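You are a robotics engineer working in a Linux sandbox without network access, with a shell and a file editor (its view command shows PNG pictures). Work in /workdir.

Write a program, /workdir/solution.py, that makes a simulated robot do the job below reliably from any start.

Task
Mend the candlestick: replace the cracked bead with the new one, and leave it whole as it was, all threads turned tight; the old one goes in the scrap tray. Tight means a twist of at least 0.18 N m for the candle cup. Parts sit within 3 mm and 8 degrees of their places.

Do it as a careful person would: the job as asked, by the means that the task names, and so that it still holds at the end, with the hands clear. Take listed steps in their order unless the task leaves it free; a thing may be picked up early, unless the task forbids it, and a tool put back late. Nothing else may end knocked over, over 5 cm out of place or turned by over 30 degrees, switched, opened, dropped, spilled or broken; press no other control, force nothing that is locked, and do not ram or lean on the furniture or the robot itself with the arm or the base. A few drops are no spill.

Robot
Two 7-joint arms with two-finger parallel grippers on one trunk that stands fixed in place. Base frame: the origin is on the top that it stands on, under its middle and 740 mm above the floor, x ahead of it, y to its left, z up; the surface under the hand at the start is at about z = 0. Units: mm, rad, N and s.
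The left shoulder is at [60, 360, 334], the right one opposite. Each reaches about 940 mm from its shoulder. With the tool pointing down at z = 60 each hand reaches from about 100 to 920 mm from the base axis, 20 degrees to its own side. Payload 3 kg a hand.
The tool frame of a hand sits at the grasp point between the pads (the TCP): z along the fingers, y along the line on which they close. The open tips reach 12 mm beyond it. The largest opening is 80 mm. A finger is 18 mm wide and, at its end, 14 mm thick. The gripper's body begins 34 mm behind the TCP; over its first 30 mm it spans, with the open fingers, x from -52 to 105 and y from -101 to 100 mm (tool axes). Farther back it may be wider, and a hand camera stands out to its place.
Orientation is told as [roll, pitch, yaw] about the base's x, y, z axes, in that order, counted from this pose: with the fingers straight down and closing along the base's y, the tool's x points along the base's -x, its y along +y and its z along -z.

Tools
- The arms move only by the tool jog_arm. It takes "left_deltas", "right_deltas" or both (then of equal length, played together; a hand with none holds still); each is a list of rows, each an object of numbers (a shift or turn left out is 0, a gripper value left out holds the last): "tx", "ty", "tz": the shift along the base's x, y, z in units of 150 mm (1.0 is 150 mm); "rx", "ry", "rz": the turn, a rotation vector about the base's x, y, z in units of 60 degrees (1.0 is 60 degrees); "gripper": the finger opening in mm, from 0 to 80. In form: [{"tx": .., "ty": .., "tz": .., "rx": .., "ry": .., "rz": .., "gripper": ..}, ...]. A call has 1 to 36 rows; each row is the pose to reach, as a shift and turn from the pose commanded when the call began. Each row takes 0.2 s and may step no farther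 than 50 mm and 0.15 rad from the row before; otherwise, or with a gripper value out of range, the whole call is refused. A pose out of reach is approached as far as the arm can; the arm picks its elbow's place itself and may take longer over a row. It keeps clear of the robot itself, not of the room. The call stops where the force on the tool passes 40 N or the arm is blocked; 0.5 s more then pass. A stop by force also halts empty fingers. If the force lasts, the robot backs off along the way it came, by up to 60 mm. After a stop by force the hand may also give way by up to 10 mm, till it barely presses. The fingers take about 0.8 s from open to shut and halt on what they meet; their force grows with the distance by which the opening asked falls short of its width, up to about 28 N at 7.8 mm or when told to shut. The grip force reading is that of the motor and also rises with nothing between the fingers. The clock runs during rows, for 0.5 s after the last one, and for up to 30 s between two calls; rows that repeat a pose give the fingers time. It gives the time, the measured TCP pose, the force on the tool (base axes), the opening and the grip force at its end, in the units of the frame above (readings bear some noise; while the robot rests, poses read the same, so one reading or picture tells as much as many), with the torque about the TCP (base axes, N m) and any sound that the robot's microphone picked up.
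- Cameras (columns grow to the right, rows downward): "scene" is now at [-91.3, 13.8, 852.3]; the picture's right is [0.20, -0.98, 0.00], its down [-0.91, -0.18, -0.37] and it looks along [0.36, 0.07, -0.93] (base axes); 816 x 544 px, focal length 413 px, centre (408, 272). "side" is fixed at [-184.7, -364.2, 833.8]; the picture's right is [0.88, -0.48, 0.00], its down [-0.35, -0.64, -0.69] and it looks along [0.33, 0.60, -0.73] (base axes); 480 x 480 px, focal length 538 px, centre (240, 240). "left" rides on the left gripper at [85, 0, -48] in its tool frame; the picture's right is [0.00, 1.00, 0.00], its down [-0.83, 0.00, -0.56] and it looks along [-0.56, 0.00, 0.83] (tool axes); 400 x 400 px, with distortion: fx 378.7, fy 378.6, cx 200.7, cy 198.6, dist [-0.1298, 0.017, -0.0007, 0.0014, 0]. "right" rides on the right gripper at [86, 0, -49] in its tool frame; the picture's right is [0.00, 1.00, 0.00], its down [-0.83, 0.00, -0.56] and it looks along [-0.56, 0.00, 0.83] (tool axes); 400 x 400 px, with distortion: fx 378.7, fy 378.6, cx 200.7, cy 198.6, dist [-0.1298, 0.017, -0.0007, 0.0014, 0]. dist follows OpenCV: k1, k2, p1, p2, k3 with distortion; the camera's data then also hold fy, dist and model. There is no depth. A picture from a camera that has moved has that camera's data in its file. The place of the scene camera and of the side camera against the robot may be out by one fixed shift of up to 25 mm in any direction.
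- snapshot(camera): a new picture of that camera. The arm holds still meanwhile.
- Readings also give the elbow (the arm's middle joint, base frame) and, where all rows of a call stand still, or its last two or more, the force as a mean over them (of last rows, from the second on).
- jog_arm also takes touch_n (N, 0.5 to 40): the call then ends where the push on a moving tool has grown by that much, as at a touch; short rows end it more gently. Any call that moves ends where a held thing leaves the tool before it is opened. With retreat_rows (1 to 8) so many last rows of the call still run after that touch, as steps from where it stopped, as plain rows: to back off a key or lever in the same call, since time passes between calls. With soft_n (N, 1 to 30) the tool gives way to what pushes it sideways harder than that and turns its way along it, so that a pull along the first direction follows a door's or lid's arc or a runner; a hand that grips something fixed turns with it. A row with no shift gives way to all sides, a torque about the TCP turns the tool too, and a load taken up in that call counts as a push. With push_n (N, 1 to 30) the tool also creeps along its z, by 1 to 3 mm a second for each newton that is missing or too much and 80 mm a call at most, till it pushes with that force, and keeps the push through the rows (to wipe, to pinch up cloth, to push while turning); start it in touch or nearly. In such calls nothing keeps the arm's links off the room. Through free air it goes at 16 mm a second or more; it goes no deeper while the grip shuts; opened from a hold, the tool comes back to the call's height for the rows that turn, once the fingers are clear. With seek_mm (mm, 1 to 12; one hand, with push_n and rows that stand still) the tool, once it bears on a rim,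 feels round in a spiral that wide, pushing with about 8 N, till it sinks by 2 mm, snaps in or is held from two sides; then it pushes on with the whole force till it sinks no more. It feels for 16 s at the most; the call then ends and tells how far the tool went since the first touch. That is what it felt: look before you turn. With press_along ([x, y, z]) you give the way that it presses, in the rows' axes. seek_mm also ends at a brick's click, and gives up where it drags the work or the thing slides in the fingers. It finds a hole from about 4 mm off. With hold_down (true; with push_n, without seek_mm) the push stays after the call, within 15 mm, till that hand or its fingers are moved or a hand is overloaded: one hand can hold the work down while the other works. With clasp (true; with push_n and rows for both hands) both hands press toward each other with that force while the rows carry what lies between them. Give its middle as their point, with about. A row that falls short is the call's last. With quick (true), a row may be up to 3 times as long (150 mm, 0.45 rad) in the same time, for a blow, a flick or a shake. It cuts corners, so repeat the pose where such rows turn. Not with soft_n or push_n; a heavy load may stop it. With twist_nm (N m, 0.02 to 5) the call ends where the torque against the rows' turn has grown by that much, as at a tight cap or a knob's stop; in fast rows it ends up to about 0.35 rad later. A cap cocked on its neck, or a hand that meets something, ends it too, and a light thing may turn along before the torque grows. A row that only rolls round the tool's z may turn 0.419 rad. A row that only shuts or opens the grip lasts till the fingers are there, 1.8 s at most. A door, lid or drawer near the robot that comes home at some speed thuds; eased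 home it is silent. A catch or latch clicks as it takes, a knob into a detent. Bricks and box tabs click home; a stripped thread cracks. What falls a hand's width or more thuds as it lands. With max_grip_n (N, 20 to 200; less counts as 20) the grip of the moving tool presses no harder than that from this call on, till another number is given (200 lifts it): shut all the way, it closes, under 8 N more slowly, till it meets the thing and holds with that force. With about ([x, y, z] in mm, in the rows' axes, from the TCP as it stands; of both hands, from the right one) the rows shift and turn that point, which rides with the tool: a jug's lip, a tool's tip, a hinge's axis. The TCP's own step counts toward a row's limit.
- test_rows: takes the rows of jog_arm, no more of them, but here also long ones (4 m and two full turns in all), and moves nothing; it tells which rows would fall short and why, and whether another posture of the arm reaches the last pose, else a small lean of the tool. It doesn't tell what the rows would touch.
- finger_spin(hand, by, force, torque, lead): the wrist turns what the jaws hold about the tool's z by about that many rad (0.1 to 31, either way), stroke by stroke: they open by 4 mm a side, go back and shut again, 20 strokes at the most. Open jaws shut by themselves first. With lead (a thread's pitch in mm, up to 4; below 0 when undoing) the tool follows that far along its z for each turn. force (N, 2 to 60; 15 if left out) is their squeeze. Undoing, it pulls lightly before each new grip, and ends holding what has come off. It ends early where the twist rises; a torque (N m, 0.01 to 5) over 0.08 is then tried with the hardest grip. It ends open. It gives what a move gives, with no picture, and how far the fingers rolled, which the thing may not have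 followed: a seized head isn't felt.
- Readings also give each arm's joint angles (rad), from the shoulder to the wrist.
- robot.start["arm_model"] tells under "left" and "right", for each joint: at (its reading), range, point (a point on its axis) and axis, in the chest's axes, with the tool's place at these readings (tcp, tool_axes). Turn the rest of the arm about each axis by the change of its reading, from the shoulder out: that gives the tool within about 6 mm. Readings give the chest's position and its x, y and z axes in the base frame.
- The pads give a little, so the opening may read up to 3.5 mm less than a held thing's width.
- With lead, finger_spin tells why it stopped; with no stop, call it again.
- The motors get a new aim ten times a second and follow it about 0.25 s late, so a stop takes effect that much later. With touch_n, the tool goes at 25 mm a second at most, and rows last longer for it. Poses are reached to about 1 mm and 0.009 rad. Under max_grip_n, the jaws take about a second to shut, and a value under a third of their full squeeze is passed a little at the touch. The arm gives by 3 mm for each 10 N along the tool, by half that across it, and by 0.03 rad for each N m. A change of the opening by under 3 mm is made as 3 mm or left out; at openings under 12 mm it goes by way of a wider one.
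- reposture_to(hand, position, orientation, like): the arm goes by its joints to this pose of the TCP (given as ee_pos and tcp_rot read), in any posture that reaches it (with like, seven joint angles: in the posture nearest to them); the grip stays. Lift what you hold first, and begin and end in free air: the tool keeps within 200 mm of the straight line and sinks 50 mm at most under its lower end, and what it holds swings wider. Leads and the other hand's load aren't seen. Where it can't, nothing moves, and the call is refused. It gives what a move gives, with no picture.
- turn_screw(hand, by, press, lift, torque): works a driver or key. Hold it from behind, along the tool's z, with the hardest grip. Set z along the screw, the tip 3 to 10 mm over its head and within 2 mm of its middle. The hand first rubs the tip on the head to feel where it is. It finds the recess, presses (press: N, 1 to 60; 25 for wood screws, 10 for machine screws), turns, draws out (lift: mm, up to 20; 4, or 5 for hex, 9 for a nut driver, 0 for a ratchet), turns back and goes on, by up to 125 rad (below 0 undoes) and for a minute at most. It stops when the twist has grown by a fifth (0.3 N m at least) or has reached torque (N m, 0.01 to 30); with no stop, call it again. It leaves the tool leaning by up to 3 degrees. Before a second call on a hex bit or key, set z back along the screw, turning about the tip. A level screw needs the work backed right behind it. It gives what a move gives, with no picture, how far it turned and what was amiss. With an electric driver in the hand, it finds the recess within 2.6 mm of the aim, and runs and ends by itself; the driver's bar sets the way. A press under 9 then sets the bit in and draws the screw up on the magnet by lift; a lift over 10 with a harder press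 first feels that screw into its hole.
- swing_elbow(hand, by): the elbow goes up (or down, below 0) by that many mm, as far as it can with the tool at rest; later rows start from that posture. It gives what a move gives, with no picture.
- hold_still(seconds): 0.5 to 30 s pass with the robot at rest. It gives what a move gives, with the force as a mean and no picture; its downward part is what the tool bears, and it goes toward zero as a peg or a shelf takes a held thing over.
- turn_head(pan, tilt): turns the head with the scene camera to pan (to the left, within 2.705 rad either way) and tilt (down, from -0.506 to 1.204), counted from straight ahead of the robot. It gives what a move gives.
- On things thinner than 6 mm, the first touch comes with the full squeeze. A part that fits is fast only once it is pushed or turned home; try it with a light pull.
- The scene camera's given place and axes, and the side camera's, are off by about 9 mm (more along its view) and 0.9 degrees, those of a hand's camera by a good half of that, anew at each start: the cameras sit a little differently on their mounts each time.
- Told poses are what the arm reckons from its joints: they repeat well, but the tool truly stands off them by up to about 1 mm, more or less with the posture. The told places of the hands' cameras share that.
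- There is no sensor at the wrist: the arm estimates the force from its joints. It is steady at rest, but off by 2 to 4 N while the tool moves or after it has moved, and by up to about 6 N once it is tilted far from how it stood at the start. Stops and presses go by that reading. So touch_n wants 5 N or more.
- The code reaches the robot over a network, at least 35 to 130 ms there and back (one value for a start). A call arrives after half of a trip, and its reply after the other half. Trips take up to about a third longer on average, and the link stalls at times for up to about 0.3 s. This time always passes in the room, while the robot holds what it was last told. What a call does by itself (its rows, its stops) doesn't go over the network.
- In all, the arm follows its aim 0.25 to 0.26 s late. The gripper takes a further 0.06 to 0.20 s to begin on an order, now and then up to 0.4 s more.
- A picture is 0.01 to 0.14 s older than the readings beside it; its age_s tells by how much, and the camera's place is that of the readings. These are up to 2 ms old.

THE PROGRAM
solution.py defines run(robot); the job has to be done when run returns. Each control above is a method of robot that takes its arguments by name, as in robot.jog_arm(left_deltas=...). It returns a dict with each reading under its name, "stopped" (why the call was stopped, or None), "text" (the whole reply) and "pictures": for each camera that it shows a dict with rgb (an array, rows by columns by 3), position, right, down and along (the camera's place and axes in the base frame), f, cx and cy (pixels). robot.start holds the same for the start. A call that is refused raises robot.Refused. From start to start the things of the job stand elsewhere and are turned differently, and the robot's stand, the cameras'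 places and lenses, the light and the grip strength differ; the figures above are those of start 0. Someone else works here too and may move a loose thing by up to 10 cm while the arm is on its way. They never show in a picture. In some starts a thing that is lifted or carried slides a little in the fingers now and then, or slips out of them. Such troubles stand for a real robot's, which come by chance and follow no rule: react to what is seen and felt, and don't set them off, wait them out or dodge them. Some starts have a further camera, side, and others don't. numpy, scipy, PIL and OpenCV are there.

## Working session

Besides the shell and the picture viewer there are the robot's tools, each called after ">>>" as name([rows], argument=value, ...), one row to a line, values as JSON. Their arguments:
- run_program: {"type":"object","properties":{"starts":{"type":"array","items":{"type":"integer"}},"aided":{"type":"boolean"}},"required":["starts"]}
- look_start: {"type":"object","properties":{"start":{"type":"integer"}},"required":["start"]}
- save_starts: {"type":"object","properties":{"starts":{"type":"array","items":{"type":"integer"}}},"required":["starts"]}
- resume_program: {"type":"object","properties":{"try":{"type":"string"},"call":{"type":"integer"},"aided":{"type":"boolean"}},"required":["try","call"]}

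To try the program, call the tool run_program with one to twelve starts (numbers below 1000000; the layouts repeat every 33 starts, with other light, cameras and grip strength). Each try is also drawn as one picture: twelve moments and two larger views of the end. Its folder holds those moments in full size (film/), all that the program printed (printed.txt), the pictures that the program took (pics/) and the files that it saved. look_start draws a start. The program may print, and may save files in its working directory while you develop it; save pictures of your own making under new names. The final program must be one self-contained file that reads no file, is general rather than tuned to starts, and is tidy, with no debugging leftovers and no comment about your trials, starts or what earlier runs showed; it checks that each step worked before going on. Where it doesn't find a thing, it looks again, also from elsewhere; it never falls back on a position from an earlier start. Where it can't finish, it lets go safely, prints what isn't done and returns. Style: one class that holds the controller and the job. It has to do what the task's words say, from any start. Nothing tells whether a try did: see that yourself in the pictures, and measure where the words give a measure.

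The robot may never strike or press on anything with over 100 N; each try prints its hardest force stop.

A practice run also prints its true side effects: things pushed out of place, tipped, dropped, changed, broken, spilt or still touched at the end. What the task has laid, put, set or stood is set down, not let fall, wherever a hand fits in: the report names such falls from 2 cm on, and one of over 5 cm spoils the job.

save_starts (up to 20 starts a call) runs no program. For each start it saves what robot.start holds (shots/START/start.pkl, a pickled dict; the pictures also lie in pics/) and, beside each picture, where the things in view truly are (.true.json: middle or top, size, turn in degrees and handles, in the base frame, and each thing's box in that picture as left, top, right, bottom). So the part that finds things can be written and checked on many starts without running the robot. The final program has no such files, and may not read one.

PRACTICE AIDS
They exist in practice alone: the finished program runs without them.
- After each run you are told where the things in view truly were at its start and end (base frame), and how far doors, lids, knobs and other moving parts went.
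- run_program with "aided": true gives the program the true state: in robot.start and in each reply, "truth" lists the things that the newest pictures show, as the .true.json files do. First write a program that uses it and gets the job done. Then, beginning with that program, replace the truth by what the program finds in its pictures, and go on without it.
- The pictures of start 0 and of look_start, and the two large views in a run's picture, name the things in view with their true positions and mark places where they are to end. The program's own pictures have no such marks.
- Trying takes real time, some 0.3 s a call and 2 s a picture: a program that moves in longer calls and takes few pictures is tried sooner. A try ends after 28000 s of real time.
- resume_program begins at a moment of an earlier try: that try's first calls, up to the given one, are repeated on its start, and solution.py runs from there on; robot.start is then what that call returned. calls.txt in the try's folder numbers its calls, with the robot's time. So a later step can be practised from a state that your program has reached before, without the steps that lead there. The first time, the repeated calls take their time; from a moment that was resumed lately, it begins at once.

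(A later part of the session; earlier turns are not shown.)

>>> run_program(starts=[1,2,3,4,6,7,8,9,10,11,15,22], aided=true)

```text
start 1: the program ran to its end; ended at 629 s after 406 calls; force stops 0; side effects: none; picture: runs/020_start1/film.png
truly, at the start (base frame, mm): candlestick foot middle [189.0, 42.0, 81.0], turned -105.0 degrees; large bead middle [189.0, 42.0, 51.0], turned -105.0 degrees; bead middle [247.0, -98.0, 18.0], turned 39.0 degrees; flat bead middle [189.0, 42.0, 117.0], turned -105.0 degrees; small bead middle [189.0, 42.0, 140.0], turned -105.0 degrees; candle cup middle [189.0, 42.0, 173.0], turned -105.0 degrees; cracked bead middle [189.0, 42.0, 90.0], turned -105.0 degrees; scrap tray top [43.0, -156.0, 4.0], turned -82.0 degrees; candlestick leaflet middle [428.0, 24.0, 133.0], turned -79.0 degrees
truly, at the end (base frame, mm): candlestick foot middle [190.0, 43.0, 81.0], turned -124.0 degrees; large bead middle [190.0, 43.0, 51.0], turned -123.0 degrees; bead middle [190.0, 44.0, 90.0], turned -71.0 degrees; flat bead middle [190.0, 43.0, 117.0], turned -134.0 degrees; small bead middle [190.0, 43.0, 140.0], turned -128.0 degrees; candle cup middle [190.0, 43.0, 173.0], turned 26.0 degrees; cracked bead middle [41.0, -156.0, 22.0], turned -149.0 degrees; scrap tray top [43.0, -156.0, 4.0], turned -82.0 degrees
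 [381] jog_arm {'touch_n': 10} p[188.4, 41.0, 179.9] yaw -0.00 F[0.9, 1.0, -0.1] M[-0.08, 0.01, -0.05] op 49.7  None 
   settle True [[-0.07, 0.04, -0.53, 0.46], [-0.17, 0.04, 0.37, 0.22], [0.93, -0.66, 0.47, 0.32], [-0.07, 0.04, -0.93, 0.18]]
   seized (cup, [-0.28, -0.0, 5.07], [0.0, 0.0, -1.0]) op 29.3 grip 39.7 true [189, 41, 173] y63 t0 foot [189, 41, 81] y-105 t0
      [387] jog_arm {'push_n': 14.0} p[188.6, 42.5, 178.1] yaw -0.43 F[0.3, -0.6, 14.2] M[-0.36, -0.06, 0.32] op 29.3 [0.946, -0.106, 0.325, 2.648, 0.054, 0.592, 1.655] None  foot [190, 42, 81] y-111 t0 cup [189, 42, 173] y41 t0
   wound 19.75 twists (0.36, 0.46) M [-0.14, -0.15, -0.24] rel 152.0
[390] t=607 cpu=43 tighten () right
   entered row 0 q [1.0, -0.25, 0.27, 2.61, 0.09, 0.78, 1.19] p [189.1, 40.9, 238.7] t=608
      [392] picture 46 right
      fit [0.18, 0.73, -0.0, 0.49, -0.01, -0.2, -0.35, 0.22, 0.34, 0.09, -0.16, 0.17, -0.49, 0.19] support [1.0, 1.0, 1.0, 1.0, 1.0, 0.91]
   stick [189.27, 41.39, -0.0] top [188.79, 41.58, 173.49] true [189, 42, 81] y-111 t0 [189, 42, 173] y41 t0
      [394] jog_arm {'touch_n': 10} p[189.2, 41.4, 179.2] yaw 0.00 F[1.4, 0.9, -0.5] M[-0.13, 0.17, -0.02] op 50.4  None 
   settle True [[0.31, -0.18, -0.29, 0.36], [0.31, -0.38, 0.71, 0.69], [-0.99, 0.82, -0.29, 0.32], [0.31, -0.08, -0.29, 0.29]]
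   seized (cup, [0.2, 0.0, 5.71], [0.0, 0.0, -1.0]) op 29.5 grip 39.6 true [189, 41, 173] y41 t0 foot [189, 41, 81] y-111 t0
      [400] jog_arm {'push_n': 14.0} p[189.9, 43.1, 178.2] yaw -0.44 F[1.5, 0.3, 13.5] M[-0.22, -0.1, 0.47] op 29.7 [0.937, -0.105, 0.33, 2.646, 0.058, 0.588, 1.656] None  foot [190, 43, 81] y-124 t0 cup [190, 43, 173] y26 t0
      [404] picture 47 right
      fit [0.57, 0.83, -0.0, 0.69, -0.18, -0.17, -0.24, 0.35, 0.37, 0.12, -0.1, 0.19, -0.46, 0.43] support [1.0, 1.0, 1.0, 1.0, 1.0, 0.91]
   stick [189.85, 42.22, -0.0] top [189.39, 42.65, 173.69] true [190, 43, 81] y-124 t0 [190, 43, 173] y26 t0
   wound 20.20 twists (0.46, 0.51) M [-0.05, -0.16, 0] rel 150.0
[404] t=624 cpu=44 stand_by () right
      route 2
   entered row 2 q [-0.13, -0.59, -0.19, 2.5, -0.11, 1.22, 0.54] p [409.8, -490.2, 380.0] t=629
The candlestick is mended.
END t 629.3 calls 406 pics 47 {'new': '[190, 44, 90] y-71 t0', 'cracked': '[41, -156, 22] y-149 t0', 'flat': '[190, 43, 117] y-134 t0', 'small': '[190, 43, 140] y-128 t0', 'cup': '[190, 43, 173] y26 t0', 'large': '[190, 43, 51] y-123 t0', 'stick': '[190, 43, 81] y-124 t0', 'tray': '[43, -156, 4] y-82 tNone'}

start 2: the program ran to its end; ended at 741 s after 505 calls; force stops 0; side effects: none; picture: runs/020_start2/film.png
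truly, at the start (base frame, mm): candlestick foot middle [53.0, -144.0, 81.0], turned -59.0 degrees; large bead middle [53.0, -144.0, 51.0], turned -59.0 degrees; bead middle [268.0, -89.0, 18.0], turned -3.0 degrees; flat bead middle [53.0, -144.0, 117.0], turned -59.0 degrees; small bead middle [53.0, -144.0, 140.0], turned -59.0 degrees; candle cup middle [53.0, -144.0, 173.0], turned -59.0 degrees; cracked bead middle [53.0, -144.0, 90.0], turned -59.0 degrees; scrap tray top [230.0, -318.0, 4.0], turned -62.0 degrees; candlestick leaflet middle [427.0, -97.0, 133.0], turned -92.0 degrees
truly, at the end (base frame, mm): candlestick foot middle [52.0, -147.0, 81.0], turned -67.0 degrees; large bead middle [52.0, -147.0, 51.0], turned -67.0 degrees; bead middle [52.0, -147.0, 90.0], turned 119.0 degrees; flat bead middle [53.0, -147.0, 117.0], turned -80.0 degrees; small bead middle [52.0, -147.0, 140.0], turned -67.0 degrees; candle cup middle [52.0, -147.0, 173.0], turned 85.0 degrees; cracked bead middle [231.0, -312.0, 22.0], turned 19.0 degrees; scrap tray top [230.0, -318.0, 4.0], turned -62.0 degrees; scrap tray middle [230.0, -318.0, 12.0], turned -62.0 degrees
[52, -146, 173] y111 t0
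      [481] jog_arm {'touch_n': 10} p[52.4, -145.2, 179.6] yaw 1.83 F[0.2, -1.2, 1.0] M[0.15, -0.12, 0.16] op 49.6  None 
   seized (cup, [0.07, 0.0, 5.91], [0.0, 0.0, -1.0]) op 29.6 grip 33.6 true [52, -145, 173] y111 t0 foot [52, -145, 81] y-60 t0
      [484] jog_arm {'push_n': 14.0} p[52.3, -146.6, 179.4] yaw 1.41 F[-0.1, 0.3, 13.1] M[0.13, 0.14, 0.61] op 29.6 [0.188, 0.684, 1.419, 2.309, -0.895, 0.927, -2.681] None  foot [52, -146, 81] y-61 t0 cup [52, -146, 173] y91 t0
   wound 19.75 twists (0.23, 0.52) M [0.09, 0.09, 0.1] rel 152.0
[487] t=715 cpu=50 tighten () left
   entered row 7 q [0.04, 0.49, 1.59, 2.3, -0.61, 0.95, -2.42] p [52.2, -145.1, 239.0] t=716
      [489] picture 59 left
      fit [0.44, -0.42, -0.0, 0.69, 0.16, -0.02, -0.09, -0.45, 0.22, -0.34, -0.55, -0.07, -0.03, -0.15] support [1.0, 0.92, 1.0, 1.0, 1.0, 0.97]
   stick [52.76, -145.41, -0.0] top [52.74, -145.56, 173.69] true [53, -146, 81] y-61 t0 [53, -146, 173] y91 t0
      [491] jog_arm {'touch_n': 10} p[53.3, -145.3, 179.7] yaw 1.83 F[-0.5, -1.1, 2.5] M[0.07, -0.07, -0.11] op 49.6  None 
   settle True [[-0.44, 0.26, 0.11, 0.62], [-0.34, -0.64, 0.31, 0.25], [0.36, 0.06, 0.21, 0.25], [-0.34, 0.16, -0.79, 0.46]]
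   seized (cup, [0.23, -0.0, 5.21], [0.0, -0.0, -1.0]) op 29.6 grip 34.2 true [53, -146, 173] y91 t0 foot [53, -146, 81] y-61 t0
      [497] jog_arm {'push_n': 14.0} p[52.4, -146.4, 177.5] yaw 1.40 F[0.7, -0.2, 11.3] M[0.02, -0.07, 0.37] op 29.6 [0.215, 0.606, 1.379, 2.316, -0.817, 0.874, -2.735] None  foot [52, -147, 81] y-67 t0 cup [52, -147, 173] y85 t0
      [501] picture 60 left
      fit [-0.08, -0.77, -0.0, 0.9, 0.08, 0.02, -0.24, -0.44, 0.15, -0.24, -0.46, -0.03, -0.17, -0.28] support [1.0, 1.0, 1.0, 1.0, 1.0, 0.99]
   stick [52.69, -146.18, -0.0] top [52.52, -146.46, 173.9] true [52, -147, 81] y-67 t0 [52, -147, 173] y85 t0
   wound 20.20 twists (0.52, 0.26) M [0.12, -0.02, 0] rel 152.0
[501] t=732 cpu=50 stand_by () left
      route 2
      [503] reposture_to REFUSED it found no way there; nothing moved
      route 2
   entered row 1 q [-0.51, -0.58, 0.13, 2.5, 0.08, 1.22, -0.02] p [409.9, 490.3, 380.0] t=741
The candlestick is mended.
END t 740.8 calls 505 pics 60 {'new': '[52, -147, 90] y119 t0', 'cracked': '[231, -312, 22] y19 t0', 'flat': '[53, -147, 117] y-80 t0', 'small': '[52, -147, 140] y-67 t0', 'cup': '[52, -147, 173] y85 t0', 'large': '[52, -147, 51] y-67 t0', 'stick': '[52, -147, 81] y-67 t0', 'tray': '[230, -318, 12] y-62 t0'}

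start 3: the program ran to its end; ended at 617 s after 395 calls; force stops 0; side effects: none; picture: runs/020_start3/film.png
truly, at the start (base frame, mm): candlestick foot middle [264.0, -37.0, 81.0], turned -124.0 degrees; large bead middle [264.0, -37.0, 51.0], turned -124.0 degrees; bead middle [222.0, -159.0, 18.0], turned 121.0 degrees; flat bead middle [264.0, -37.0, 117.0], turned -124.0 degrees; small bead middle [264.0, -37.0, 140.0], turned -124.0 degrees; candle cup middle [264.0, -37.0, 173.0], turned -124.0 degrees; cracked bead middle [264.0, -37.0, 90.0], turned -124.0 degrees; scrap tray top [61.0, -137.0, 4.0], turned -71.0 degrees; candlestick leaflet middle [482.0, 93.0, 133.0], turned -81.0 degrees
truly, at the end (base frame, mm): candlestick foot middle [268.0, -39.0, 81.0], turned -146.0 degrees; large bead middle [268.0, -39.0, 51.0], turned -146.0 degrees; bead middle [268.0, -39.0, 90.0], turned 84.0 degrees; flat bead middle [268.0, -39.0, 117.0], turned -137.0 degrees; small bead middle [269.0, -39.0, 140.0], turned 172.0 degrees; candle cup middle [268.0, -39.0, 173.0], turned -26.0 degrees; cracked bead middle [62.0, -137.0, 22.0], turned -48.0 degrees; scrap tray top [61.0, -137.0, 4.0], turned -71.0 degrees
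ouch_n': 10} p[266.0, -36.6, 179.7] yaw 2.88 F[-0.8, -1.9, -0.8] M[0.13, -0.11, 0.0] op 49.7  None 
   settle True [[-0.38, 0.7, 0.14, 0.42], [0.52, -0.7, -0.26, 0.52], [-0.18, 0.4, 0.94, 0.17], [-0.08, 0.4, -0.06, 0.42]]
   seized (cup, [0.2, -0.0, 5.94], [0.01, -0.0, -1.0]) op 29.3 grip 40.6 true [266, -37, 173] y16 t0 foot [266, -37, 81] y-124 t0
      [375] jog_arm {'push_n': 14.0} p[267.7, -37.9, 179.3] yaw 2.45 F[0.3, -0.2, 15.1] M[0.12, -0.03, 0.4] op 29.5 [0.808, -0.037, 0.283, 2.564, 0.012, 0.606, -2.754] None  foot [267, -38, 81] y-130 t0 cup [267, -38, 173] y-8 t0
   wound 19.75 twists (0.34, 0.36) M [0.04, 0.05, -0.18] rel 122.0
[378] t=592 cpu=44 tighten () left
   entered row 11 q [0.78, -0.18, 0.31, 2.52, 0.08, 0.79, -2.37] p [266.3, -35.8, 239.1] t=593
      [380] picture 46 left
      fit [2.19, -1.21, -0.0, 0.69, 0.08, -0.07, -0.05, 0.17, 0.21, -0.06, 0.03, 0.09, 0.29, -0.15] support [0.75, 1.0, 1.0, 1.0, 1.0, 0.96]
   stick [268.09, -37.03, -0.0] top [268.38, -37.18, 173.69] true [268, -38, 81] y-130 t0 [268, -38, 173] y-8 t0
      [383] jog_arm {'touch_n': 10} p[267.6, -37.4, 179.3] yaw 2.88 F[-0.3, -0.2, -0.8] M[0.07, 0.02, 0.07] op 50.4  None 
   settle True [[0.82, -0.22, -0.29, 0.61], [0.12, 0.48, 0.71, 0.61], [-0.18, 0.38, -0.19, 0.36], [0.12, -0.72, -0.39, 0.27]]
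   seized (cup, [-0.29, -0.0, 5.61], [-0.0, -0.0, -1.0]) op 29.3 grip 41.1 true [268, -38, 173] y-8 t0 foot [268, -38, 81] y-130 t0
      [389] jog_arm {'push_n': 14.0} p[268.9, -38.8, 178.2] yaw 2.45 F[-0.6, -0.3, 12.8] M[-0.02, 0.11, 0.46] op 29.8 [0.764, -0.028, 0.326, 2.557, 0.012, 0.609, -2.751] None  foot [268, -39, 81] y-146 t0 cup [268, -39, 173] y-26 t0
      [393] picture 47 left
      fit [0.18, -0.57, 0.0, 0.88, 0.14, -0.05, 0.06, 0.16, 0.3, -0.05, 0.03, 0.1, 0.36, -0.35] support [0.92, 1.0, 1.0, 1.0, 1.0, 0.98]
   stick [268.26, -37.6, 0.0] top [268.62, -37.95, 173.88] true [268, -39, 81] y-146 t0 [268, -39, 173] y-26 t0
   wound 20.20 twists (0.36, 0.37) M [0.1, -0.1, 0] rel 120.0
[393] t=610 cpu=45 stand_by () left
      route 2
   entered row 0 q [-0.16, -0.59, -0.18, 2.5, -0.1, 1.22, -0.26] p [409.4, 490.1, 380.1] t=616
The candlestick is mended.
END t 616.5 calls 395 pics 47 {'new': '[268, -39, 90] y84 t0', 'cracked': '[62, -137, 22] y-48 t0', 'flat': '[268, -39, 117] y-137 t0', 'small': '[269, -39, 140] y172 t0', 'cup': '[268, -39, 173] y-26 t0', 'large': '[268, -39, 51] y-146 t0', 'stick': '[268, -39, 81] y-146 t0', 'tray': '[61, -137, 4] y-71 tNone'}

start 4: the program ran to its end; ended at 676 s after 449 calls; force stops 0; side effects: none; picture: runs/020_start4/film.png
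truly, at the start (base frame, mm): candlestick foot middle [184.0, 111.0, 81.0], turned -17.0 degrees; large bead middle [184.0, 111.0, 51.0], turned -17.0 degrees; bead middle [155.0, -8.0, 18.0], turned 24.0 degrees; flat bead middle [184.0, 111.0, 117.0], turned -17.0 degrees; small bead middle [184.0, 111.0, 140.0], turned -17.0 degrees; candle cup middle [184.0, 111.0, 173.0], turned -17.0 degrees; cracked bead middle [184.0, 111.0, 90.0], turned -17.0 degrees; scrap tray top [154.0, -183.0, 4.0], turned 67.0 degrees; candlestick leaflet middle [403.0, 108.0, 133.0], turned -102.0 degrees
truly, at the end (base frame, mm): candlestick foot middle [186.0, 122.0, 81.0], turned -59.0 degrees; large bead middle [186.0, 122.0, 51.0], turned -58.0 degrees; bead middle [187.0, 122.0, 90.0], turned 114.0 degrees; flat bead middle [187.0, 122.0, 117.0], turned -69.0 degrees; small bead middle [186.0, 122.0, 140.0], turned -62.0 degrees; candle cup middle [186.0, 122.0, 173.0], turned -58.0 degrees; cracked bead middle [152.0, -182.0, 22.0], turned -74.0 degrees; scrap tray top [154.0, -183.0, 4.0], turned 67.0 degrees
3] jog_arm {'touch_n': 10} p[185.1, 118.8, 180.0] yaw 0.52 F[1.2, -0.9, 1.2] M[0.09, 0.33, -0.08] op 50.5  None 
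   settle True [[-0.3, 0.3, 0.26, 0.48], [0.2, 0.5, -0.14, 0.43], [-0.2, -0.5, -0.14, 0.3], [0.0, 0.6, -0.24, 0.3]]
   seized (cup, [0.48, -0.0, 5.66], [0.0, 0.0, -1.0]) op 29.5 grip 27.1 true [185, 120, 173] y-38 t0 foot [185, 119, 81] y-39 t0
      [429] jog_arm {'push_n': 11.382} p[184.9, 121.0, 178.1] yaw 0.09 F[-1.0, -1.1, 11.6] M[-0.22, 0.14, 0.17] op 29.8 [1.237, 0.091, 0.079, 2.403, -0.012, 0.646, 1.239] None  foot [186, 121, 81] y-48 t0 cup [186, 121, 173] y-47 t0
   wound 20.65 twists (0.27, 0.28) M [-0.11, -0.09, -0.16] rel 1.0
[432] t=652 cpu=47 tighten () right
   entered row 2 q [1.22, -0.03, 0.09, 2.37, 0.01, 0.8, 0.79] p [185.5, 119.6, 238.9] t=654
      [434] picture 51 right
      fit [-0.09, 1.81, -0.0, 0.9, -0.07, 0.01, 0.23, -0.23, 0.23, -0.1, -0.2, -0.35, -0.49, -0.07] support [1.0, 1.0, 1.0, 1.0, 1.0, 0.92]
   stick [185.32, 121.44, -0.0] top [184.83, 121.37, 173.9] true [186, 121, 81] y-48 t0 [186, 121, 173] y-47 t0
      [437] jog_arm {'touch_n': 10} p[185.4, 121.5, 179.5] yaw 0.52 F[0.7, -0.4, 1.5] M[-0.06, 0.2, -0.04] op 49.8  None 
   settle True [[0.47, -0.07, -0.3, 0.49], [-0.33, 0.33, 1.1, 0.35], [-0.33, 0.23, -0.2, 0.37], [-0.63, -0.87, -0.2, 0.25]]
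   seized (cup, [-0.89, 0.0, 5.8], [0.0, 0.0, -1.0]) op 29.5 grip 26.8 true [186, 121, 173] y-47 t0 foot [186, 121, 81] y-48 t0
      [443] jog_arm {'push_n': 11.256} p[184.4, 122.2, 178.6] yaw 0.08 F[1.2, -0.6, 9.4] M[0.03, 0.21, 0.12] op 29.5 [1.229, 0.094, 0.089, 2.398, -0.019, 0.649, 1.257] None  foot [186, 122, 81] y-59 t0 cup [186, 122, 173] y-58 t0
      [447] picture 52 right
      fit [1.2, 1.09, 0.0, 0.95, -0.14, 0.03, 0.18, -0.23, 0.25, -0.15, -0.26, -0.33, -0.55, 0.09] support [1.0, 1.0, 1.0, 1.0, 1.0, 0.87]
   stick [186.52, 122.52, 0.0] top [185.97, 122.62, 173.95] true [186, 122, 81] y-59 t0 [186, 122, 173] y-58 t0
   wound 21.10 twists (0.28, 0.19) M [-0.07, -0.01, 0] rel 1.0
[447] t=670 cpu=48 stand_by () right
      route 2
   entered row 2 q [0.01, -0.61, -0.31, 2.5, -0.19, 1.23, 0.62] p [410.8, -489.5, 380.1] t=676
The candlestick is mended.
END t 675.8 calls 449 pics 52 {'new': '[187, 122, 90] y114 t0', 'cracked': '[152, -182, 22] y-74 t0', 'flat': '[187, 122, 117] y-69 t0', 'small': '[186, 122, 140] y-62 t0', 'cup': '[186, 122, 173] y-58 t0', 'large': '[186, 122, 51] y-58 t0', 'stick': '[186, 122, 81] y-59 t0', 'tray': '[154, -183, 4] y67 tNone'}

start 6: the program ran to its end; ended at 640 s after 427 calls; force stops 4, the hardest at 59 N; side effects: none; picture: runs/020_start6/film.png
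truly, at the start (base frame, mm): candlestick foot middle [177.0, 141.0, 81.0], turned -165.0 degrees; large bead middle [177.0, 141.0, 51.0], turned -165.0 degrees; bead middle [18.0, 92.0, 18.0], turned 170.0 degrees; flat bead middle [177.0, 141.0, 117.0], turned -165.0 degrees; small bead middle [177.0, 141.0, 140.0], turned -165.0 degrees; candle cup middle [177.0, 141.0, 173.0], turned -165.0 degrees; cracked bead middle [177.0, 141.0, 90.0], turned -165.0 degrees; scrap tray top [139.0, -86.0, 4.0], turned -5.0 degrees; candlestick leaflet middle [404.0, 216.0, 133.0], turned -99.0 degrees
truly, at the end (base frame, mm): candlestick foot middle [180.0, 144.0, 81.0], turned 173.0 degrees; large bead middle [180.0, 144.0, 51.0], turned 173.0 degrees; bead middle [180.0, 144.0, 90.0], turned 161.0 degrees; flat bead middle [180.0, 144.0, 117.0], turned 179.0 degrees; small bead middle [180.0, 144.0, 140.0], turned -176.0 degrees; candle cup middle [180.0, 144.0, 173.0], turned -96.0 degrees; cracked bead middle [139.0, -87.0, 22.0], turned -164.0 degrees; scrap tray top [139.0, -86.0, 4.0], turned -5.0 degrees; candlestick leaflet middle [404.0, 216.0, 133.0], turned -99.0 degrees
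79.13, 141.51, 0.0] top [178.66, 141.14, 174.48] true [178, 141, 81] y-164 t0 [178, 141, 173] y-55 t0
      [403] jog_arm {'touch_n': 10} p[179.1, 140.7, 180.9] yaw 1.05 F[0.2, -2.0, 0.6] M[0.31, -0.08, 0.2] op 49.7  None 
   settle True [[-0.76, 0.56, -0.48, 0.26], [0.44, -0.54, 0.42, 0.16], [0.54, 0.66, -0.58, 0.39], [-0.66, -0.74, 0.22, 0.16]]
   seized (cup, [-0.91, -0.0, 6.23], [-0.0, 0.0, -1.0]) op 29.4 grip 40.1 true [178, 141, 173] y-55 t0 foot [178, 141, 81] y-164 t0
      [409] jog_arm {'push_n': 14.0} p[178.7, 143.0, 180.6] yaw 0.61 F[1.2, -2.4, 15.7] M[0.21, -0.12, 0.48] op 29.4 [1.122, 0.136, 0.215, 2.337, -0.044, 0.665, 0.757] None  foot [180, 143, 81] y-174 t0 cup [180, 143, 173] y-79 t0
   wound 19.75 twists (0.23, 0.47) M [0.01, 0.01, -0.12] rel 95.0
[412] t=620 cpu=50 tighten () right
   entered row 4 q [1.1, 0.03, 0.24, 2.3, -0.01, 0.82, 0.3] p [179.0, 141.3, 238.9] t=621
      [414] picture 46 right
      fit [0.92, 2.04, 0.0, 1.28, 0.33, -0.08, -0.02, -0.28, 0.18, -0.2, 0.18, 0.06, -0.45, -0.31] support [1.0, 0.96, 1.0, 1.0, 1.0, 0.98]
   stick [180.05, 143.56, 0.0] top [179.6, 143.24, 174.28] true [179, 143, 81] y-174 t0 [179, 143, 173] y-79 t0
      [417] jog_arm {'touch_n': 10} p[180.0, 143.2, 181.1] yaw 1.05 F[0.0, -1.0, 1.5] M[0.05, -0.14, 0.23] op 50.4  None 
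   seized (cup, [0.1, 0.0, 5.82], [-0.0, -0.0, -1.0]) op 29.4 grip 39.9 true [180, 143, 173] y-79 t0 foot [180, 143, 81] y-174 t0
      [421] jog_arm {'push_n': 14.0} p[180.6, 144.8, 179.0] yaw 0.61 F[-0.3, -2.5, 14.6] M[0.08, -0.17, 0.38] op 29.6 [1.124, 0.145, 0.211, 2.328, -0.052, 0.667, 0.766] None  foot [180, 144, 81] y173 t0 cup [180, 144, 173] y-96 t0
      [425] picture 47 right
      fit [0.39, 0.69, 0.0, 1.45, 0.24, -0.13, -0.06, -0.26, 0.2, -0.25, 0.24, -0.16, -0.51, -0.31] support [1.0, 1.0, 1.0, 1.0, 1.0, 0.89]
   stick [180.44, 144.25, 0.0] top [179.93, 143.93, 174.45] true [180, 144, 81] y173 t0 [180, 144, 173] y-96 t0
   wound 20.20 twists (0.47, 0.31) M [0.04, -0.03, 0] rel 91.0
[425] t=635 cpu=50 stand_by () right
      route 2
   entered row 2 q [-0.13, -0.59, -0.19, 2.51, -0.11, 1.22, 0.54] p [409.8, -489.9, 379.1] t=640
The candlestick is mended.
END t 640.3 calls 427 pics 47 {'new': '[180, 144, 90] y161 t0', 'cracked': '[139, -87, 22] y-164 t0', 'flat': '[180, 144, 117] y179 t0', 'small': '[180, 144, 140] y-176 t0', 'cup': '[180, 144, 173] y-96 t0', 'large': '[180, 144, 51] y173 t0', 'stick': '[180, 144, 81] y173 t0', 'tray': '[139, -86, 4] y-5 tNone'}

start 7: the program ran to its end; ended at 341 s after 224 calls; force stops 0; side effects: none; picture: runs/020_start7/film.png
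truly, at the start (base frame, mm): candlestick foot middle [215.0, 126.0, 81.0], turned -154.0 degrees; large bead middle [215.0, 126.0, 51.0], turned -154.0 degrees; bead middle [90.0, -3.0, 18.0], turned 27.0 degrees; flat bead middle [215.0, 126.0, 117.0], turned -154.0 degrees; small bead middle [215.0, 126.0, 140.0], turned -154.0 degrees; candle cup middle [215.0, 126.0, 173.0], turned -154.0 degrees; cracked bead middle [215.0, 126.0, 90.0], turned -154.0 degrees; scrap tray top [40.0, -154.0, 4.0], turned -58.0 degrees; candlestick leaflet middle [440.0, 206.0, 133.0], turned -87.0 degrees
truly, at the end (base frame, mm): candlestick foot middle [217.0, 129.0, 81.0], turned -149.0 degrees; large bead middle [217.0, 129.0, 51.0], turned -149.0 degrees; bead middle [90.0, -3.0, 18.0], turned 27.0 degrees; flat bead middle [210.0, -120.0, 10.0], turned -103.0 degrees; small bead middle [211.0, 0.0, 13.0], turned 122.0 degrees; candle cup middle [92.0, 147.0, 20.0], turned 122.0 degrees; cracked bead middle [38.0, -154.0, 22.0], turned -74.0 degrees; scrap tray top [40.0, -154.0, 4.0], turned -58.0 degrees; candlestick leaflet middle [440.0, 206.0, 133.0], turned -87.0 degrees
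u=29 stand_by () right
   entered row 1 q [-0.65, -0.6, 0.25, 2.5, 0.15, 1.23, -0.09] p [409.8, -489.9, 380.4] t=334
[215] t=334 cpu=29 pick (new) left
Trouble: the left arm has no clear way there.
[215] t=334 cpu=29 stand_by () left
   entered row 0 q [0.43, -0.74, -0.64, 2.48, -0.43, 1.31, 0.04] p [409.9, 490.4, 380.0] t=334
[216] t=334 cpu=29 pick (new) right
Trouble: the right arm has no clear way there.
[216] t=334 cpu=29 stand_by () right
   entered row 1 q [-0.65, -0.6, 0.25, 2.5, 0.15, 1.23, -0.09] p [409.8, -489.9, 380.4] t=335
[217] t=335 cpu=29 pick (new) left
Trouble: the left arm has no clear way there.
[217] t=335 cpu=29 stand_by () left
   entered row 0 q [0.43, -0.74, -0.64, 2.48, -0.43, 1.31, 0.04] p [409.9, 490.4, 380.0] t=336
[218] t=336 cpu=29 pick (new) right
Trouble: the right arm has no clear way there.
[218] t=336 cpu=29 stand_by () right
   entered row 1 q [-0.65, -0.6, 0.25, 2.5, 0.15, 1.23, -0.09] p [409.8, -489.9, 380.4] t=337
[219] t=337 cpu=29 pick (new) left
Trouble: the left arm has no clear way there.
[219] t=337 cpu=29 stand_by () left
   entered row 0 q [0.43, -0.74, -0.64, 2.48, -0.43, 1.31, 0.04] p [409.9, 490.4, 380.0] t=338
[220] t=338 cpu=29 pick (new) right
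Trouble: the right arm has no clear way there.
[220] t=338 cpu=29 stand_by () right
   entered row 1 q [-0.65, -0.6, 0.25, 2.5, 0.15, 1.23, -0.09] p [409.8, -489.9, 380.4] t=338
[221] t=338 cpu=29 pick (new) left
Trouble: the left arm has no clear way there.
[221] t=338 cpu=29 stand_by () left
   entered row 0 q [0.43, -0.74, -0.64, 2.48, -0.43, 1.31, 0.04] p [409.9, 490.4, 380.0] t=339
[222] t=339 cpu=29 pick (new) right
Trouble: the right arm has no clear way there.
[222] t=339 cpu=29 stand_by () right
   entered row 1 q [-0.65, -0.6, 0.25, 2.5, 0.15, 1.23, -0.09] p [409.8, -489.9, 380.4] t=340
[223] t=340 cpu=29 pick (new) left
Trouble: the left arm has no clear way there.
[223] t=340 cpu=29 stand_by () left
   entered row 0 q [0.43, -0.74, -0.64, 2.48, -0.43, 1.31, 0.04] p [409.9, 490.4, 380.0] t=341
Not done: the new bead isn't on the rod; the flat bead isn't on the rod; the small bead isn't on the rod; the candle cup isn't on the rod; the cup isn't tight.
END t 340.8 calls 224 pics 29 {'new': '[90, -3, 18] y27 t0', 'cracked': '[38, -154, 22] y-74 t0', 'flat': '[210, -120, 10] y-103 t0', 'small': '[211, 0, 13] y122 t0', 'cup': '[92, 147, 20] y122 t0', 'large': '[217, 129, 51] y-149 t0', 'stick': '[217, 129, 81] y-149 t0', 'tray': '[40, -154, 4] y-58 tNone'}

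start 8: the program ran to its end; ended at 392 s after 264 calls; force stops 0; side effects: none; picture: runs/020_start8/film.png
truly, at the start (base frame, mm): candlestick foot middle [164.0, 241.0, 81.0], turned -118.0 degrees; large bead middle [164.0, 241.0, 51.0], turned -118.0 degrees; bead middle [91.0, 43.0, 18.0], turned 16.0 degrees; flat bead middle [164.0, 241.0, 117.0], turned -118.0 degrees; small bead middle [164.0, 241.0, 140.0], turned -118.0 degrees; candle cup middle [164.0, 241.0, 173.0], turned -118.0 degrees; cracked bead middle [164.0, 241.0, 90.0], turned -118.0 degrees; scrap tray top [179.0, -139.0, 4.0], turned 116.0 degrees; candlestick leaflet middle [475.0, 83.0, 133.0], turned -78.0 degrees
truly, at the end (base frame, mm): candlestick foot middle [165.0, 244.0, 81.0], turned -116.0 degrees; large bead middle [166.0, 244.0, 51.0], turned -116.0 degrees; bead middle [91.0, 43.0, 18.0], turned 16.0 degrees; flat bead middle [30.0, 149.0, 10.0], turned -69.0 degrees; small bead middle [241.0, 30.0, 13.0], turned -141.0 degrees; candle cup middle [241.0, 120.0, 20.0], turned -73.0 degrees; cracked bead middle [178.0, -141.0, 22.0], turned -40.0 degrees; scrap tray top [179.0, -139.0, 4.0], turned 116.0 degrees
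right
   entered row 1 q [-0.15, -0.58, -0.18, 2.5, -0.1, 1.22, 0.14] p [409.9, -489.9, 379.9] t=384
[255] t=384 cpu=29 calibrate () left
Trouble: the left arm has no clear way there.
[255] t=384 cpu=29 stand_by () left
   entered row 0 q [0.86, -1.07, -0.89, 2.44, -0.75, 1.56, 0.33] p [409.8, 490.0, 379.8] t=385
[256] t=385 cpu=29 pick (new) right
Trouble: the right arm has no clear way there.
[256] t=385 cpu=29 stand_by () right
   entered row 1 q [-0.15, -0.58, -0.18, 2.5, -0.1, 1.22, 0.14] p [409.9, -489.9, 379.9] t=386
[257] t=386 cpu=29 calibrate () left
Trouble: the left arm has no clear way there.
[257] t=386 cpu=29 stand_by () left
   entered row 0 q [0.86, -1.07, -0.89, 2.44, -0.75, 1.56, 0.33] p [409.8, 490.0, 379.8] t=386
[258] t=386 cpu=29 pick (new) right
Trouble: the right arm has no clear way there.
[258] t=386 cpu=29 stand_by () right
   entered row 1 q [-0.15, -0.58, -0.18, 2.5, -0.1, 1.22, 0.14] p [409.9, -489.9, 379.9] t=387
[259] t=387 cpu=29 calibrate () left
Trouble: the left arm has no clear way there.
[259] t=387 cpu=29 stand_by () left
   entered row 0 q [0.86, -1.07, -0.89, 2.44, -0.75, 1.56, 0.33] p [409.8, 490.0, 379.8] t=388
[260] t=388 cpu=29 pick (new) right
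Trouble: the right arm has no clear way there.
[260] t=388 cpu=29 stand_by () right
   entered row 1 q [-0.15, -0.58, -0.18, 2.5, -0.1, 1.22, 0.14] p [409.9, -489.9, 379.9] t=389
[261] t=389 cpu=29 calibrate () left
Trouble: the left arm has no clear way there.
[261] t=389 cpu=29 stand_by () left
   entered row 0 q [0.86, -1.07, -0.89, 2.44, -0.75, 1.56, 0.33] p [409.8, 490.0, 379.8] t=390
[262] t=390 cpu=29 pick (new) right
Trouble: the right arm has no clear way there.
[262] t=390 cpu=29 stand_by () right
   entered row 1 q [-0.15, -0.58, -0.18, 2.5, -0.1, 1.22, 0.14] p [409.9, -489.9, 379.9] t=391
[263] t=391 cpu=29 calibrate () left
Trouble: the left arm has no clear way there.
[263] t=391 cpu=29 stand_by () left
   entered row 0 q [0.86, -1.07, -0.89, 2.44, -0.75, 1.56, 0.33] p [409.8, 490.0, 379.8] t=392
Not done: the new bead isn't on the rod; the flat bead isn't on the rod; the small bead isn't on the rod; the candle cup isn't on the rod; the cup isn't tight.
END t 391.7 calls 264 pics 32 {'new': '[91, 43, 18] y16 t0', 'cracked': '[178, -141, 22] y-40 t0', 'flat': '[30, 149, 10] y-69 t0', 'small': '[241, 30, 13] y-141 t0', 'cup': '[241, 120, 20] y-73 t0', 'large': '[166, 244, 51] y-116 t0', 'stick': '[165, 244, 81] y-116 t0', 'tray': '[179, -139, 4] y116 tNone'}

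start 9: the program ran to its end; ended at 505 s after 301 calls; force stops 0; side effects: none; picture: runs/020_start9/film.png
truly, at the start (base frame, mm): candlestick foot middle [100.0, 134.0, 81.0], turned -60.0 degrees; large bead middle [100.0, 134.0, 51.0], turned -60.0 degrees; bead middle [124.0, 26.0, 18.0], turned -3.0 degrees; flat bead middle [100.0, 134.0, 117.0], turned -60.0 degrees; small bead middle [100.0, 134.0, 140.0], turned -60.0 degrees; candle cup middle [100.0, 134.0, 173.0], turned -60.0 degrees; cracked bead middle [100.0, 134.0, 90.0], turned -60.0 degrees; scrap tray top [58.0, -150.0, 4.0], turned -111.0 degrees; candlestick leaflet middle [437.0, 128.0, 133.0], turned -102.0 degrees
truly, at the end (base frame, mm): candlestick foot middle [102.0, 134.0, 81.0], turned -59.0 degrees; large bead middle [102.0, 134.0, 51.0], turned -59.0 degrees; bead middle [86.0, -54.0, 18.0], turned -3.0 degrees; flat bead middle [180.0, 270.0, 10.0], turned -134.0 degrees; small bead middle [210.0, -60.0, 13.0], turned 32.0 degrees; candle cup middle [240.0, 150.0, 20.0], turned 66.0 degrees; cracked bead middle [55.0, -148.0, 22.0], turned -74.0 degrees; scrap tray top [58.0, -150.0, 4.0], turned -111.0 degrees
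, -0.37, -0.52, 2.63, -0.09, 1.44, 0.19] p [107.0, 90.5, 241.4] t=466
      [277] picture 51 left
Trouble: the left arm has no clear way there.
[277] t=466 cpu=38 stand_by () left
   entered row 0 q [0.97, -1.19, -0.92, 2.43, -0.84, 1.65, 0.42] p [409.6, 490.6, 379.9] t=470
[279] t=470 cpu=38 pick (new) right
Trouble: the right arm has no clear way there.
[279] t=470 cpu=38 stand_by () right
   entered row 0 q [-0.32, -0.58, -0.04, 2.5, -0.02, 1.22, -0.34] p [409.9, -490.3, 379.5] t=471
[280] t=471 cpu=38 calibrate () left
   entered row 7 q [2.31, -1.26, -0.91, 2.9, -0.86, 1.42, -2.34] p [107.2, 89.3, 265.9] t=476
      [283] picture 52 left
      locate stick ([95.62, 133.68, 0.0], 0.00, 0.94) true [102, 134, 81] y-59 t0
   entered row 4 q [2.42, -1.48, -0.97, 2.97, -0.96, 1.57, -2.96] p [82.6, 111.4, 252.3] t=478
      [285] picture 53 left
   entered row 19 q [1.89, -0.37, -0.52, 2.63, -0.1, 1.43, 0.2] p [107.7, 90.9, 241.2] t=484
      [288] picture 54 left
Trouble: the left arm has no clear way there.
[288] t=484 cpu=38 stand_by () left
   entered row 0 q [0.97, -1.19, -0.92, 2.42, -0.83, 1.66, 0.41] p [410.1, 491.3, 380.5] t=487
[290] t=487 cpu=38 pick (new) right
Trouble: the right arm has no clear way there.
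[290] t=487 cpu=38 stand_by () right
   entered row 0 q [-0.31, -0.58, -0.04, 2.5, -0.02, 1.22, -0.34] p [410.1, -490.0, 379.6] t=488
[291] t=488 cpu=38 calibrate () left
   entered row 7 q [2.3, -1.26, -0.9, 2.9, -0.85, 1.42, -2.34] p [107.7, 89.5, 266.1] t=493
      [294] picture 55 left
      locate stick ([95.79, 133.69, 0.0], 0.00, 0.94) true [102, 134, 81] y-59 t0
   entered row 4 q [2.42, -1.48, -0.97, 2.97, -0.97, 1.57, -2.96] p [82.8, 111.0, 251.6] t=495
      [296] picture 56 left
   entered row 19 q [1.88, -0.36, -0.51, 2.63, -0.09, 1.44, 0.19] p [107.4, 90.7, 241.1] t=501
      [299] picture 57 left
Trouble: the left arm has no clear way there.
[299] t=501 cpu=38 stand_by () left
   entered row 0 q [0.97, -1.19, -0.92, 2.42, -0.83, 1.66, 0.42] p [409.9, 490.1, 380.3] t=505
Not done: the new bead isn't on the rod; the flat bead isn't on the rod; the small bead isn't on the rod; the candle cup isn't on the rod; the cup isn't tight.
END t 504.9 calls 301 pics 57 {'new': '[86, -54, 18] y-3 t0', 'cracked': '[55, -148, 22] y-74 t0', 'flat': '[180, 270, 10] y-134 t0', 'small': '[210, -60, 13] y32 t0', 'cup': '[240, 150, 20] y66 t0', 'large': '[102, 134, 51] y-59 t0', 'stick': '[102, 134, 81] y-59 t0', 'tray': '[58, -150, 4] y-111 tNone'}

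start 10: the program ran to its end; ended at 716 s after 474 calls; force stops 0; side effects: none; picture: runs/020_start10/film.png
truly, at the start (base frame, mm): candlestick foot middle [156.0, 127.0, 81.0], turned -58.0 degrees; large bead middle [156.0, 127.0, 51.0], turned -58.0 degrees; bead middle [108.0, -20.0, 18.0], turned 134.0 degrees; flat bead middle [156.0, 127.0, 117.0], turned -58.0 degrees; small bead middle [156.0, 127.0, 140.0], turned -58.0 degrees; candle cup middle [156.0, 127.0, 173.0], turned -58.0 degrees; cracked bead middle [156.0, 127.0, 90.0], turned -58.0 degrees; scrap tray top [144.0, -161.0, 4.0], turned -58.0 degrees; candlestick leaflet middle [374.0, 209.0, 133.0], turned -94.0 degrees
truly, at the end (base frame, mm): candlestick foot middle [155.0, 140.0, 81.0], turned -83.0 degrees; large bead middle [155.0, 140.0, 51.0], turned -83.0 degrees; bead middle [155.0, 139.0, 90.0], turned 59.0 degrees; flat bead middle [155.0, 139.0, 117.0], turned -29.0 degrees; small bead middle [155.0, 139.0, 140.0], turned -68.0 degrees; candle cup middle [155.0, 140.0, 173.0], turned -60.0 degrees; cracked bead middle [141.0, -160.0, 22.0], turned -100.0 degrees; scrap tray top [144.0, -161.0, 4.0], turned -58.0 degrees; candlestick leaflet middle [374.0, 209.0, 133.0], turned -94.0 degrees
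, 1.09, -0.0, -0.08, 0.27, -0.37, 0.35, -0.32, 0.18, -0.13, -0.24, -0.33] support [1.0, 1.0, 1.0, 0.97, 1.0, 0.98]
   stick [155.26, 138.48, -0.0] top [155.02, 138.15, 174.09] true [154, 138, 81] y-75 t0 [154, 138, 173] y-44 t0
      [455] jog_arm {'touch_n': 10} p[155.6, 138.4, 179.8] yaw 1.31 F[0.8, 0.6, -0.3] M[-0.19, -0.13, 0.09] op 50.6  None 
   seized (cup, [-0.17, -0.0, 6.11], [-0.0, 0.0, -1.0]) op 29.6 grip 30.0 true [154, 138, 173] y-44 t0 foot [154, 138, 81] y-75 t0
      [459] jog_arm {'push_n': 12.6} p[156.0, 139.6, 178.9] yaw 0.87 F[1.4, 0.2, 12.4] M[-0.45, -0.13, 0.34] op 29.6 [0.415, 0.206, 0.956, 2.36, -0.276, 0.674, 0.709] None  foot [155, 139, 81] y-80 t0 cup [155, 139, 173] y-56 t0
   wound 20.20 twists (0.30, 0.31) M [0.03, 0.04, 0.1] rel 24.0
[462] t=698 cpu=67 tighten () right
   entered row 2 q [0.36, 0.01, 1.03, 2.33, -0.01, 0.81, 0.87] p [155.3, 139.0, 238.8] t=699
      [464] picture 52 right
      fit [0.91, 0.56, 0.0, 1.03, -0.1, -0.01, 0.12, -0.33, 0.3, -0.35, 0.21, -0.34, -0.45, -0.08] support [1.0, 1.0, 1.0, 1.0, 1.0, 0.87]
   stick [156.17, 139.04, 0.0] top [155.72, 138.96, 174.03] true [155, 139, 81] y-80 t0 [155, 139, 173] y-56 t0
      [466] jog_arm {'touch_n': 10} p[155.6, 138.7, 180.2] yaw 0.52 F[-0.2, 0.7, -0.1] M[-0.11, -0.08, 0.07] op 49.6  None 
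   seized (cup, [-0.14, 0.0, 6.07], [-0.0, 0.0, -1.0]) op 29.8 grip 30.2 true [155, 138, 173] y-56 t0 foot [155, 138, 81] y-80 t0
      [468] jog_arm {'push_n': 12.684} p[155.9, 139.9, 177.7] yaw 0.08 F[-0.3, -0.4, 12.0] M[-0.14, -0.2, 0.36] op 29.4 [0.508, 0.19, 0.866, 2.354, -0.234, 0.675, 1.468] None  foot [155, 140, 81] y-83 t0 cup [155, 140, 173] y-60 t0
      [472] picture 53 right
      fit [-0.32, 0.51, 0.0, 1.06, -0.17, 0.03, 0.1, -0.22, 0.28, -0.33, 0.23, -0.34, -0.5, 0.13] support [1.0, 1.0, 1.0, 1.0, 1.0, 0.94]
   stick [155.84, 139.55, 0.0] top [155.34, 139.68, 174.06] true [155, 140, 81] y-83 t0 [155, 140, 173] y-60 t0
   wound 20.65 twists (0.31, 0.22) M [0.14, -0.05, 0] rel 23.0
[472] t=711 cpu=68 stand_by () right
      route 2
   entered row 2 q [-0.31, -0.58, -0.04, 2.5, -0.02, 1.22, 0.47] p [409.5, -490.0, 379.9] t=716
The candlestick is mended.
END t 715.8 calls 474 pics 53 {'new': '[155, 139, 90] y59 t0', 'cracked': '[141, -160, 22] y-100 t0', 'flat': '[155, 139, 117] y-29 t0', 'small': '[155, 139, 140] y-68 t0', 'cup': '[155, 140, 173] y-60 t0', 'large': '[155, 140, 51] y-83 t0', 'stick': '[155, 140, 81] y-83 t0', 'tray': '[144, -161, 4] y-58 tNone'}

start 11: the program ran to its end; ended at 624 s after 424 calls; force stops 0; side effects: none; picture: runs/020_start11/film.png
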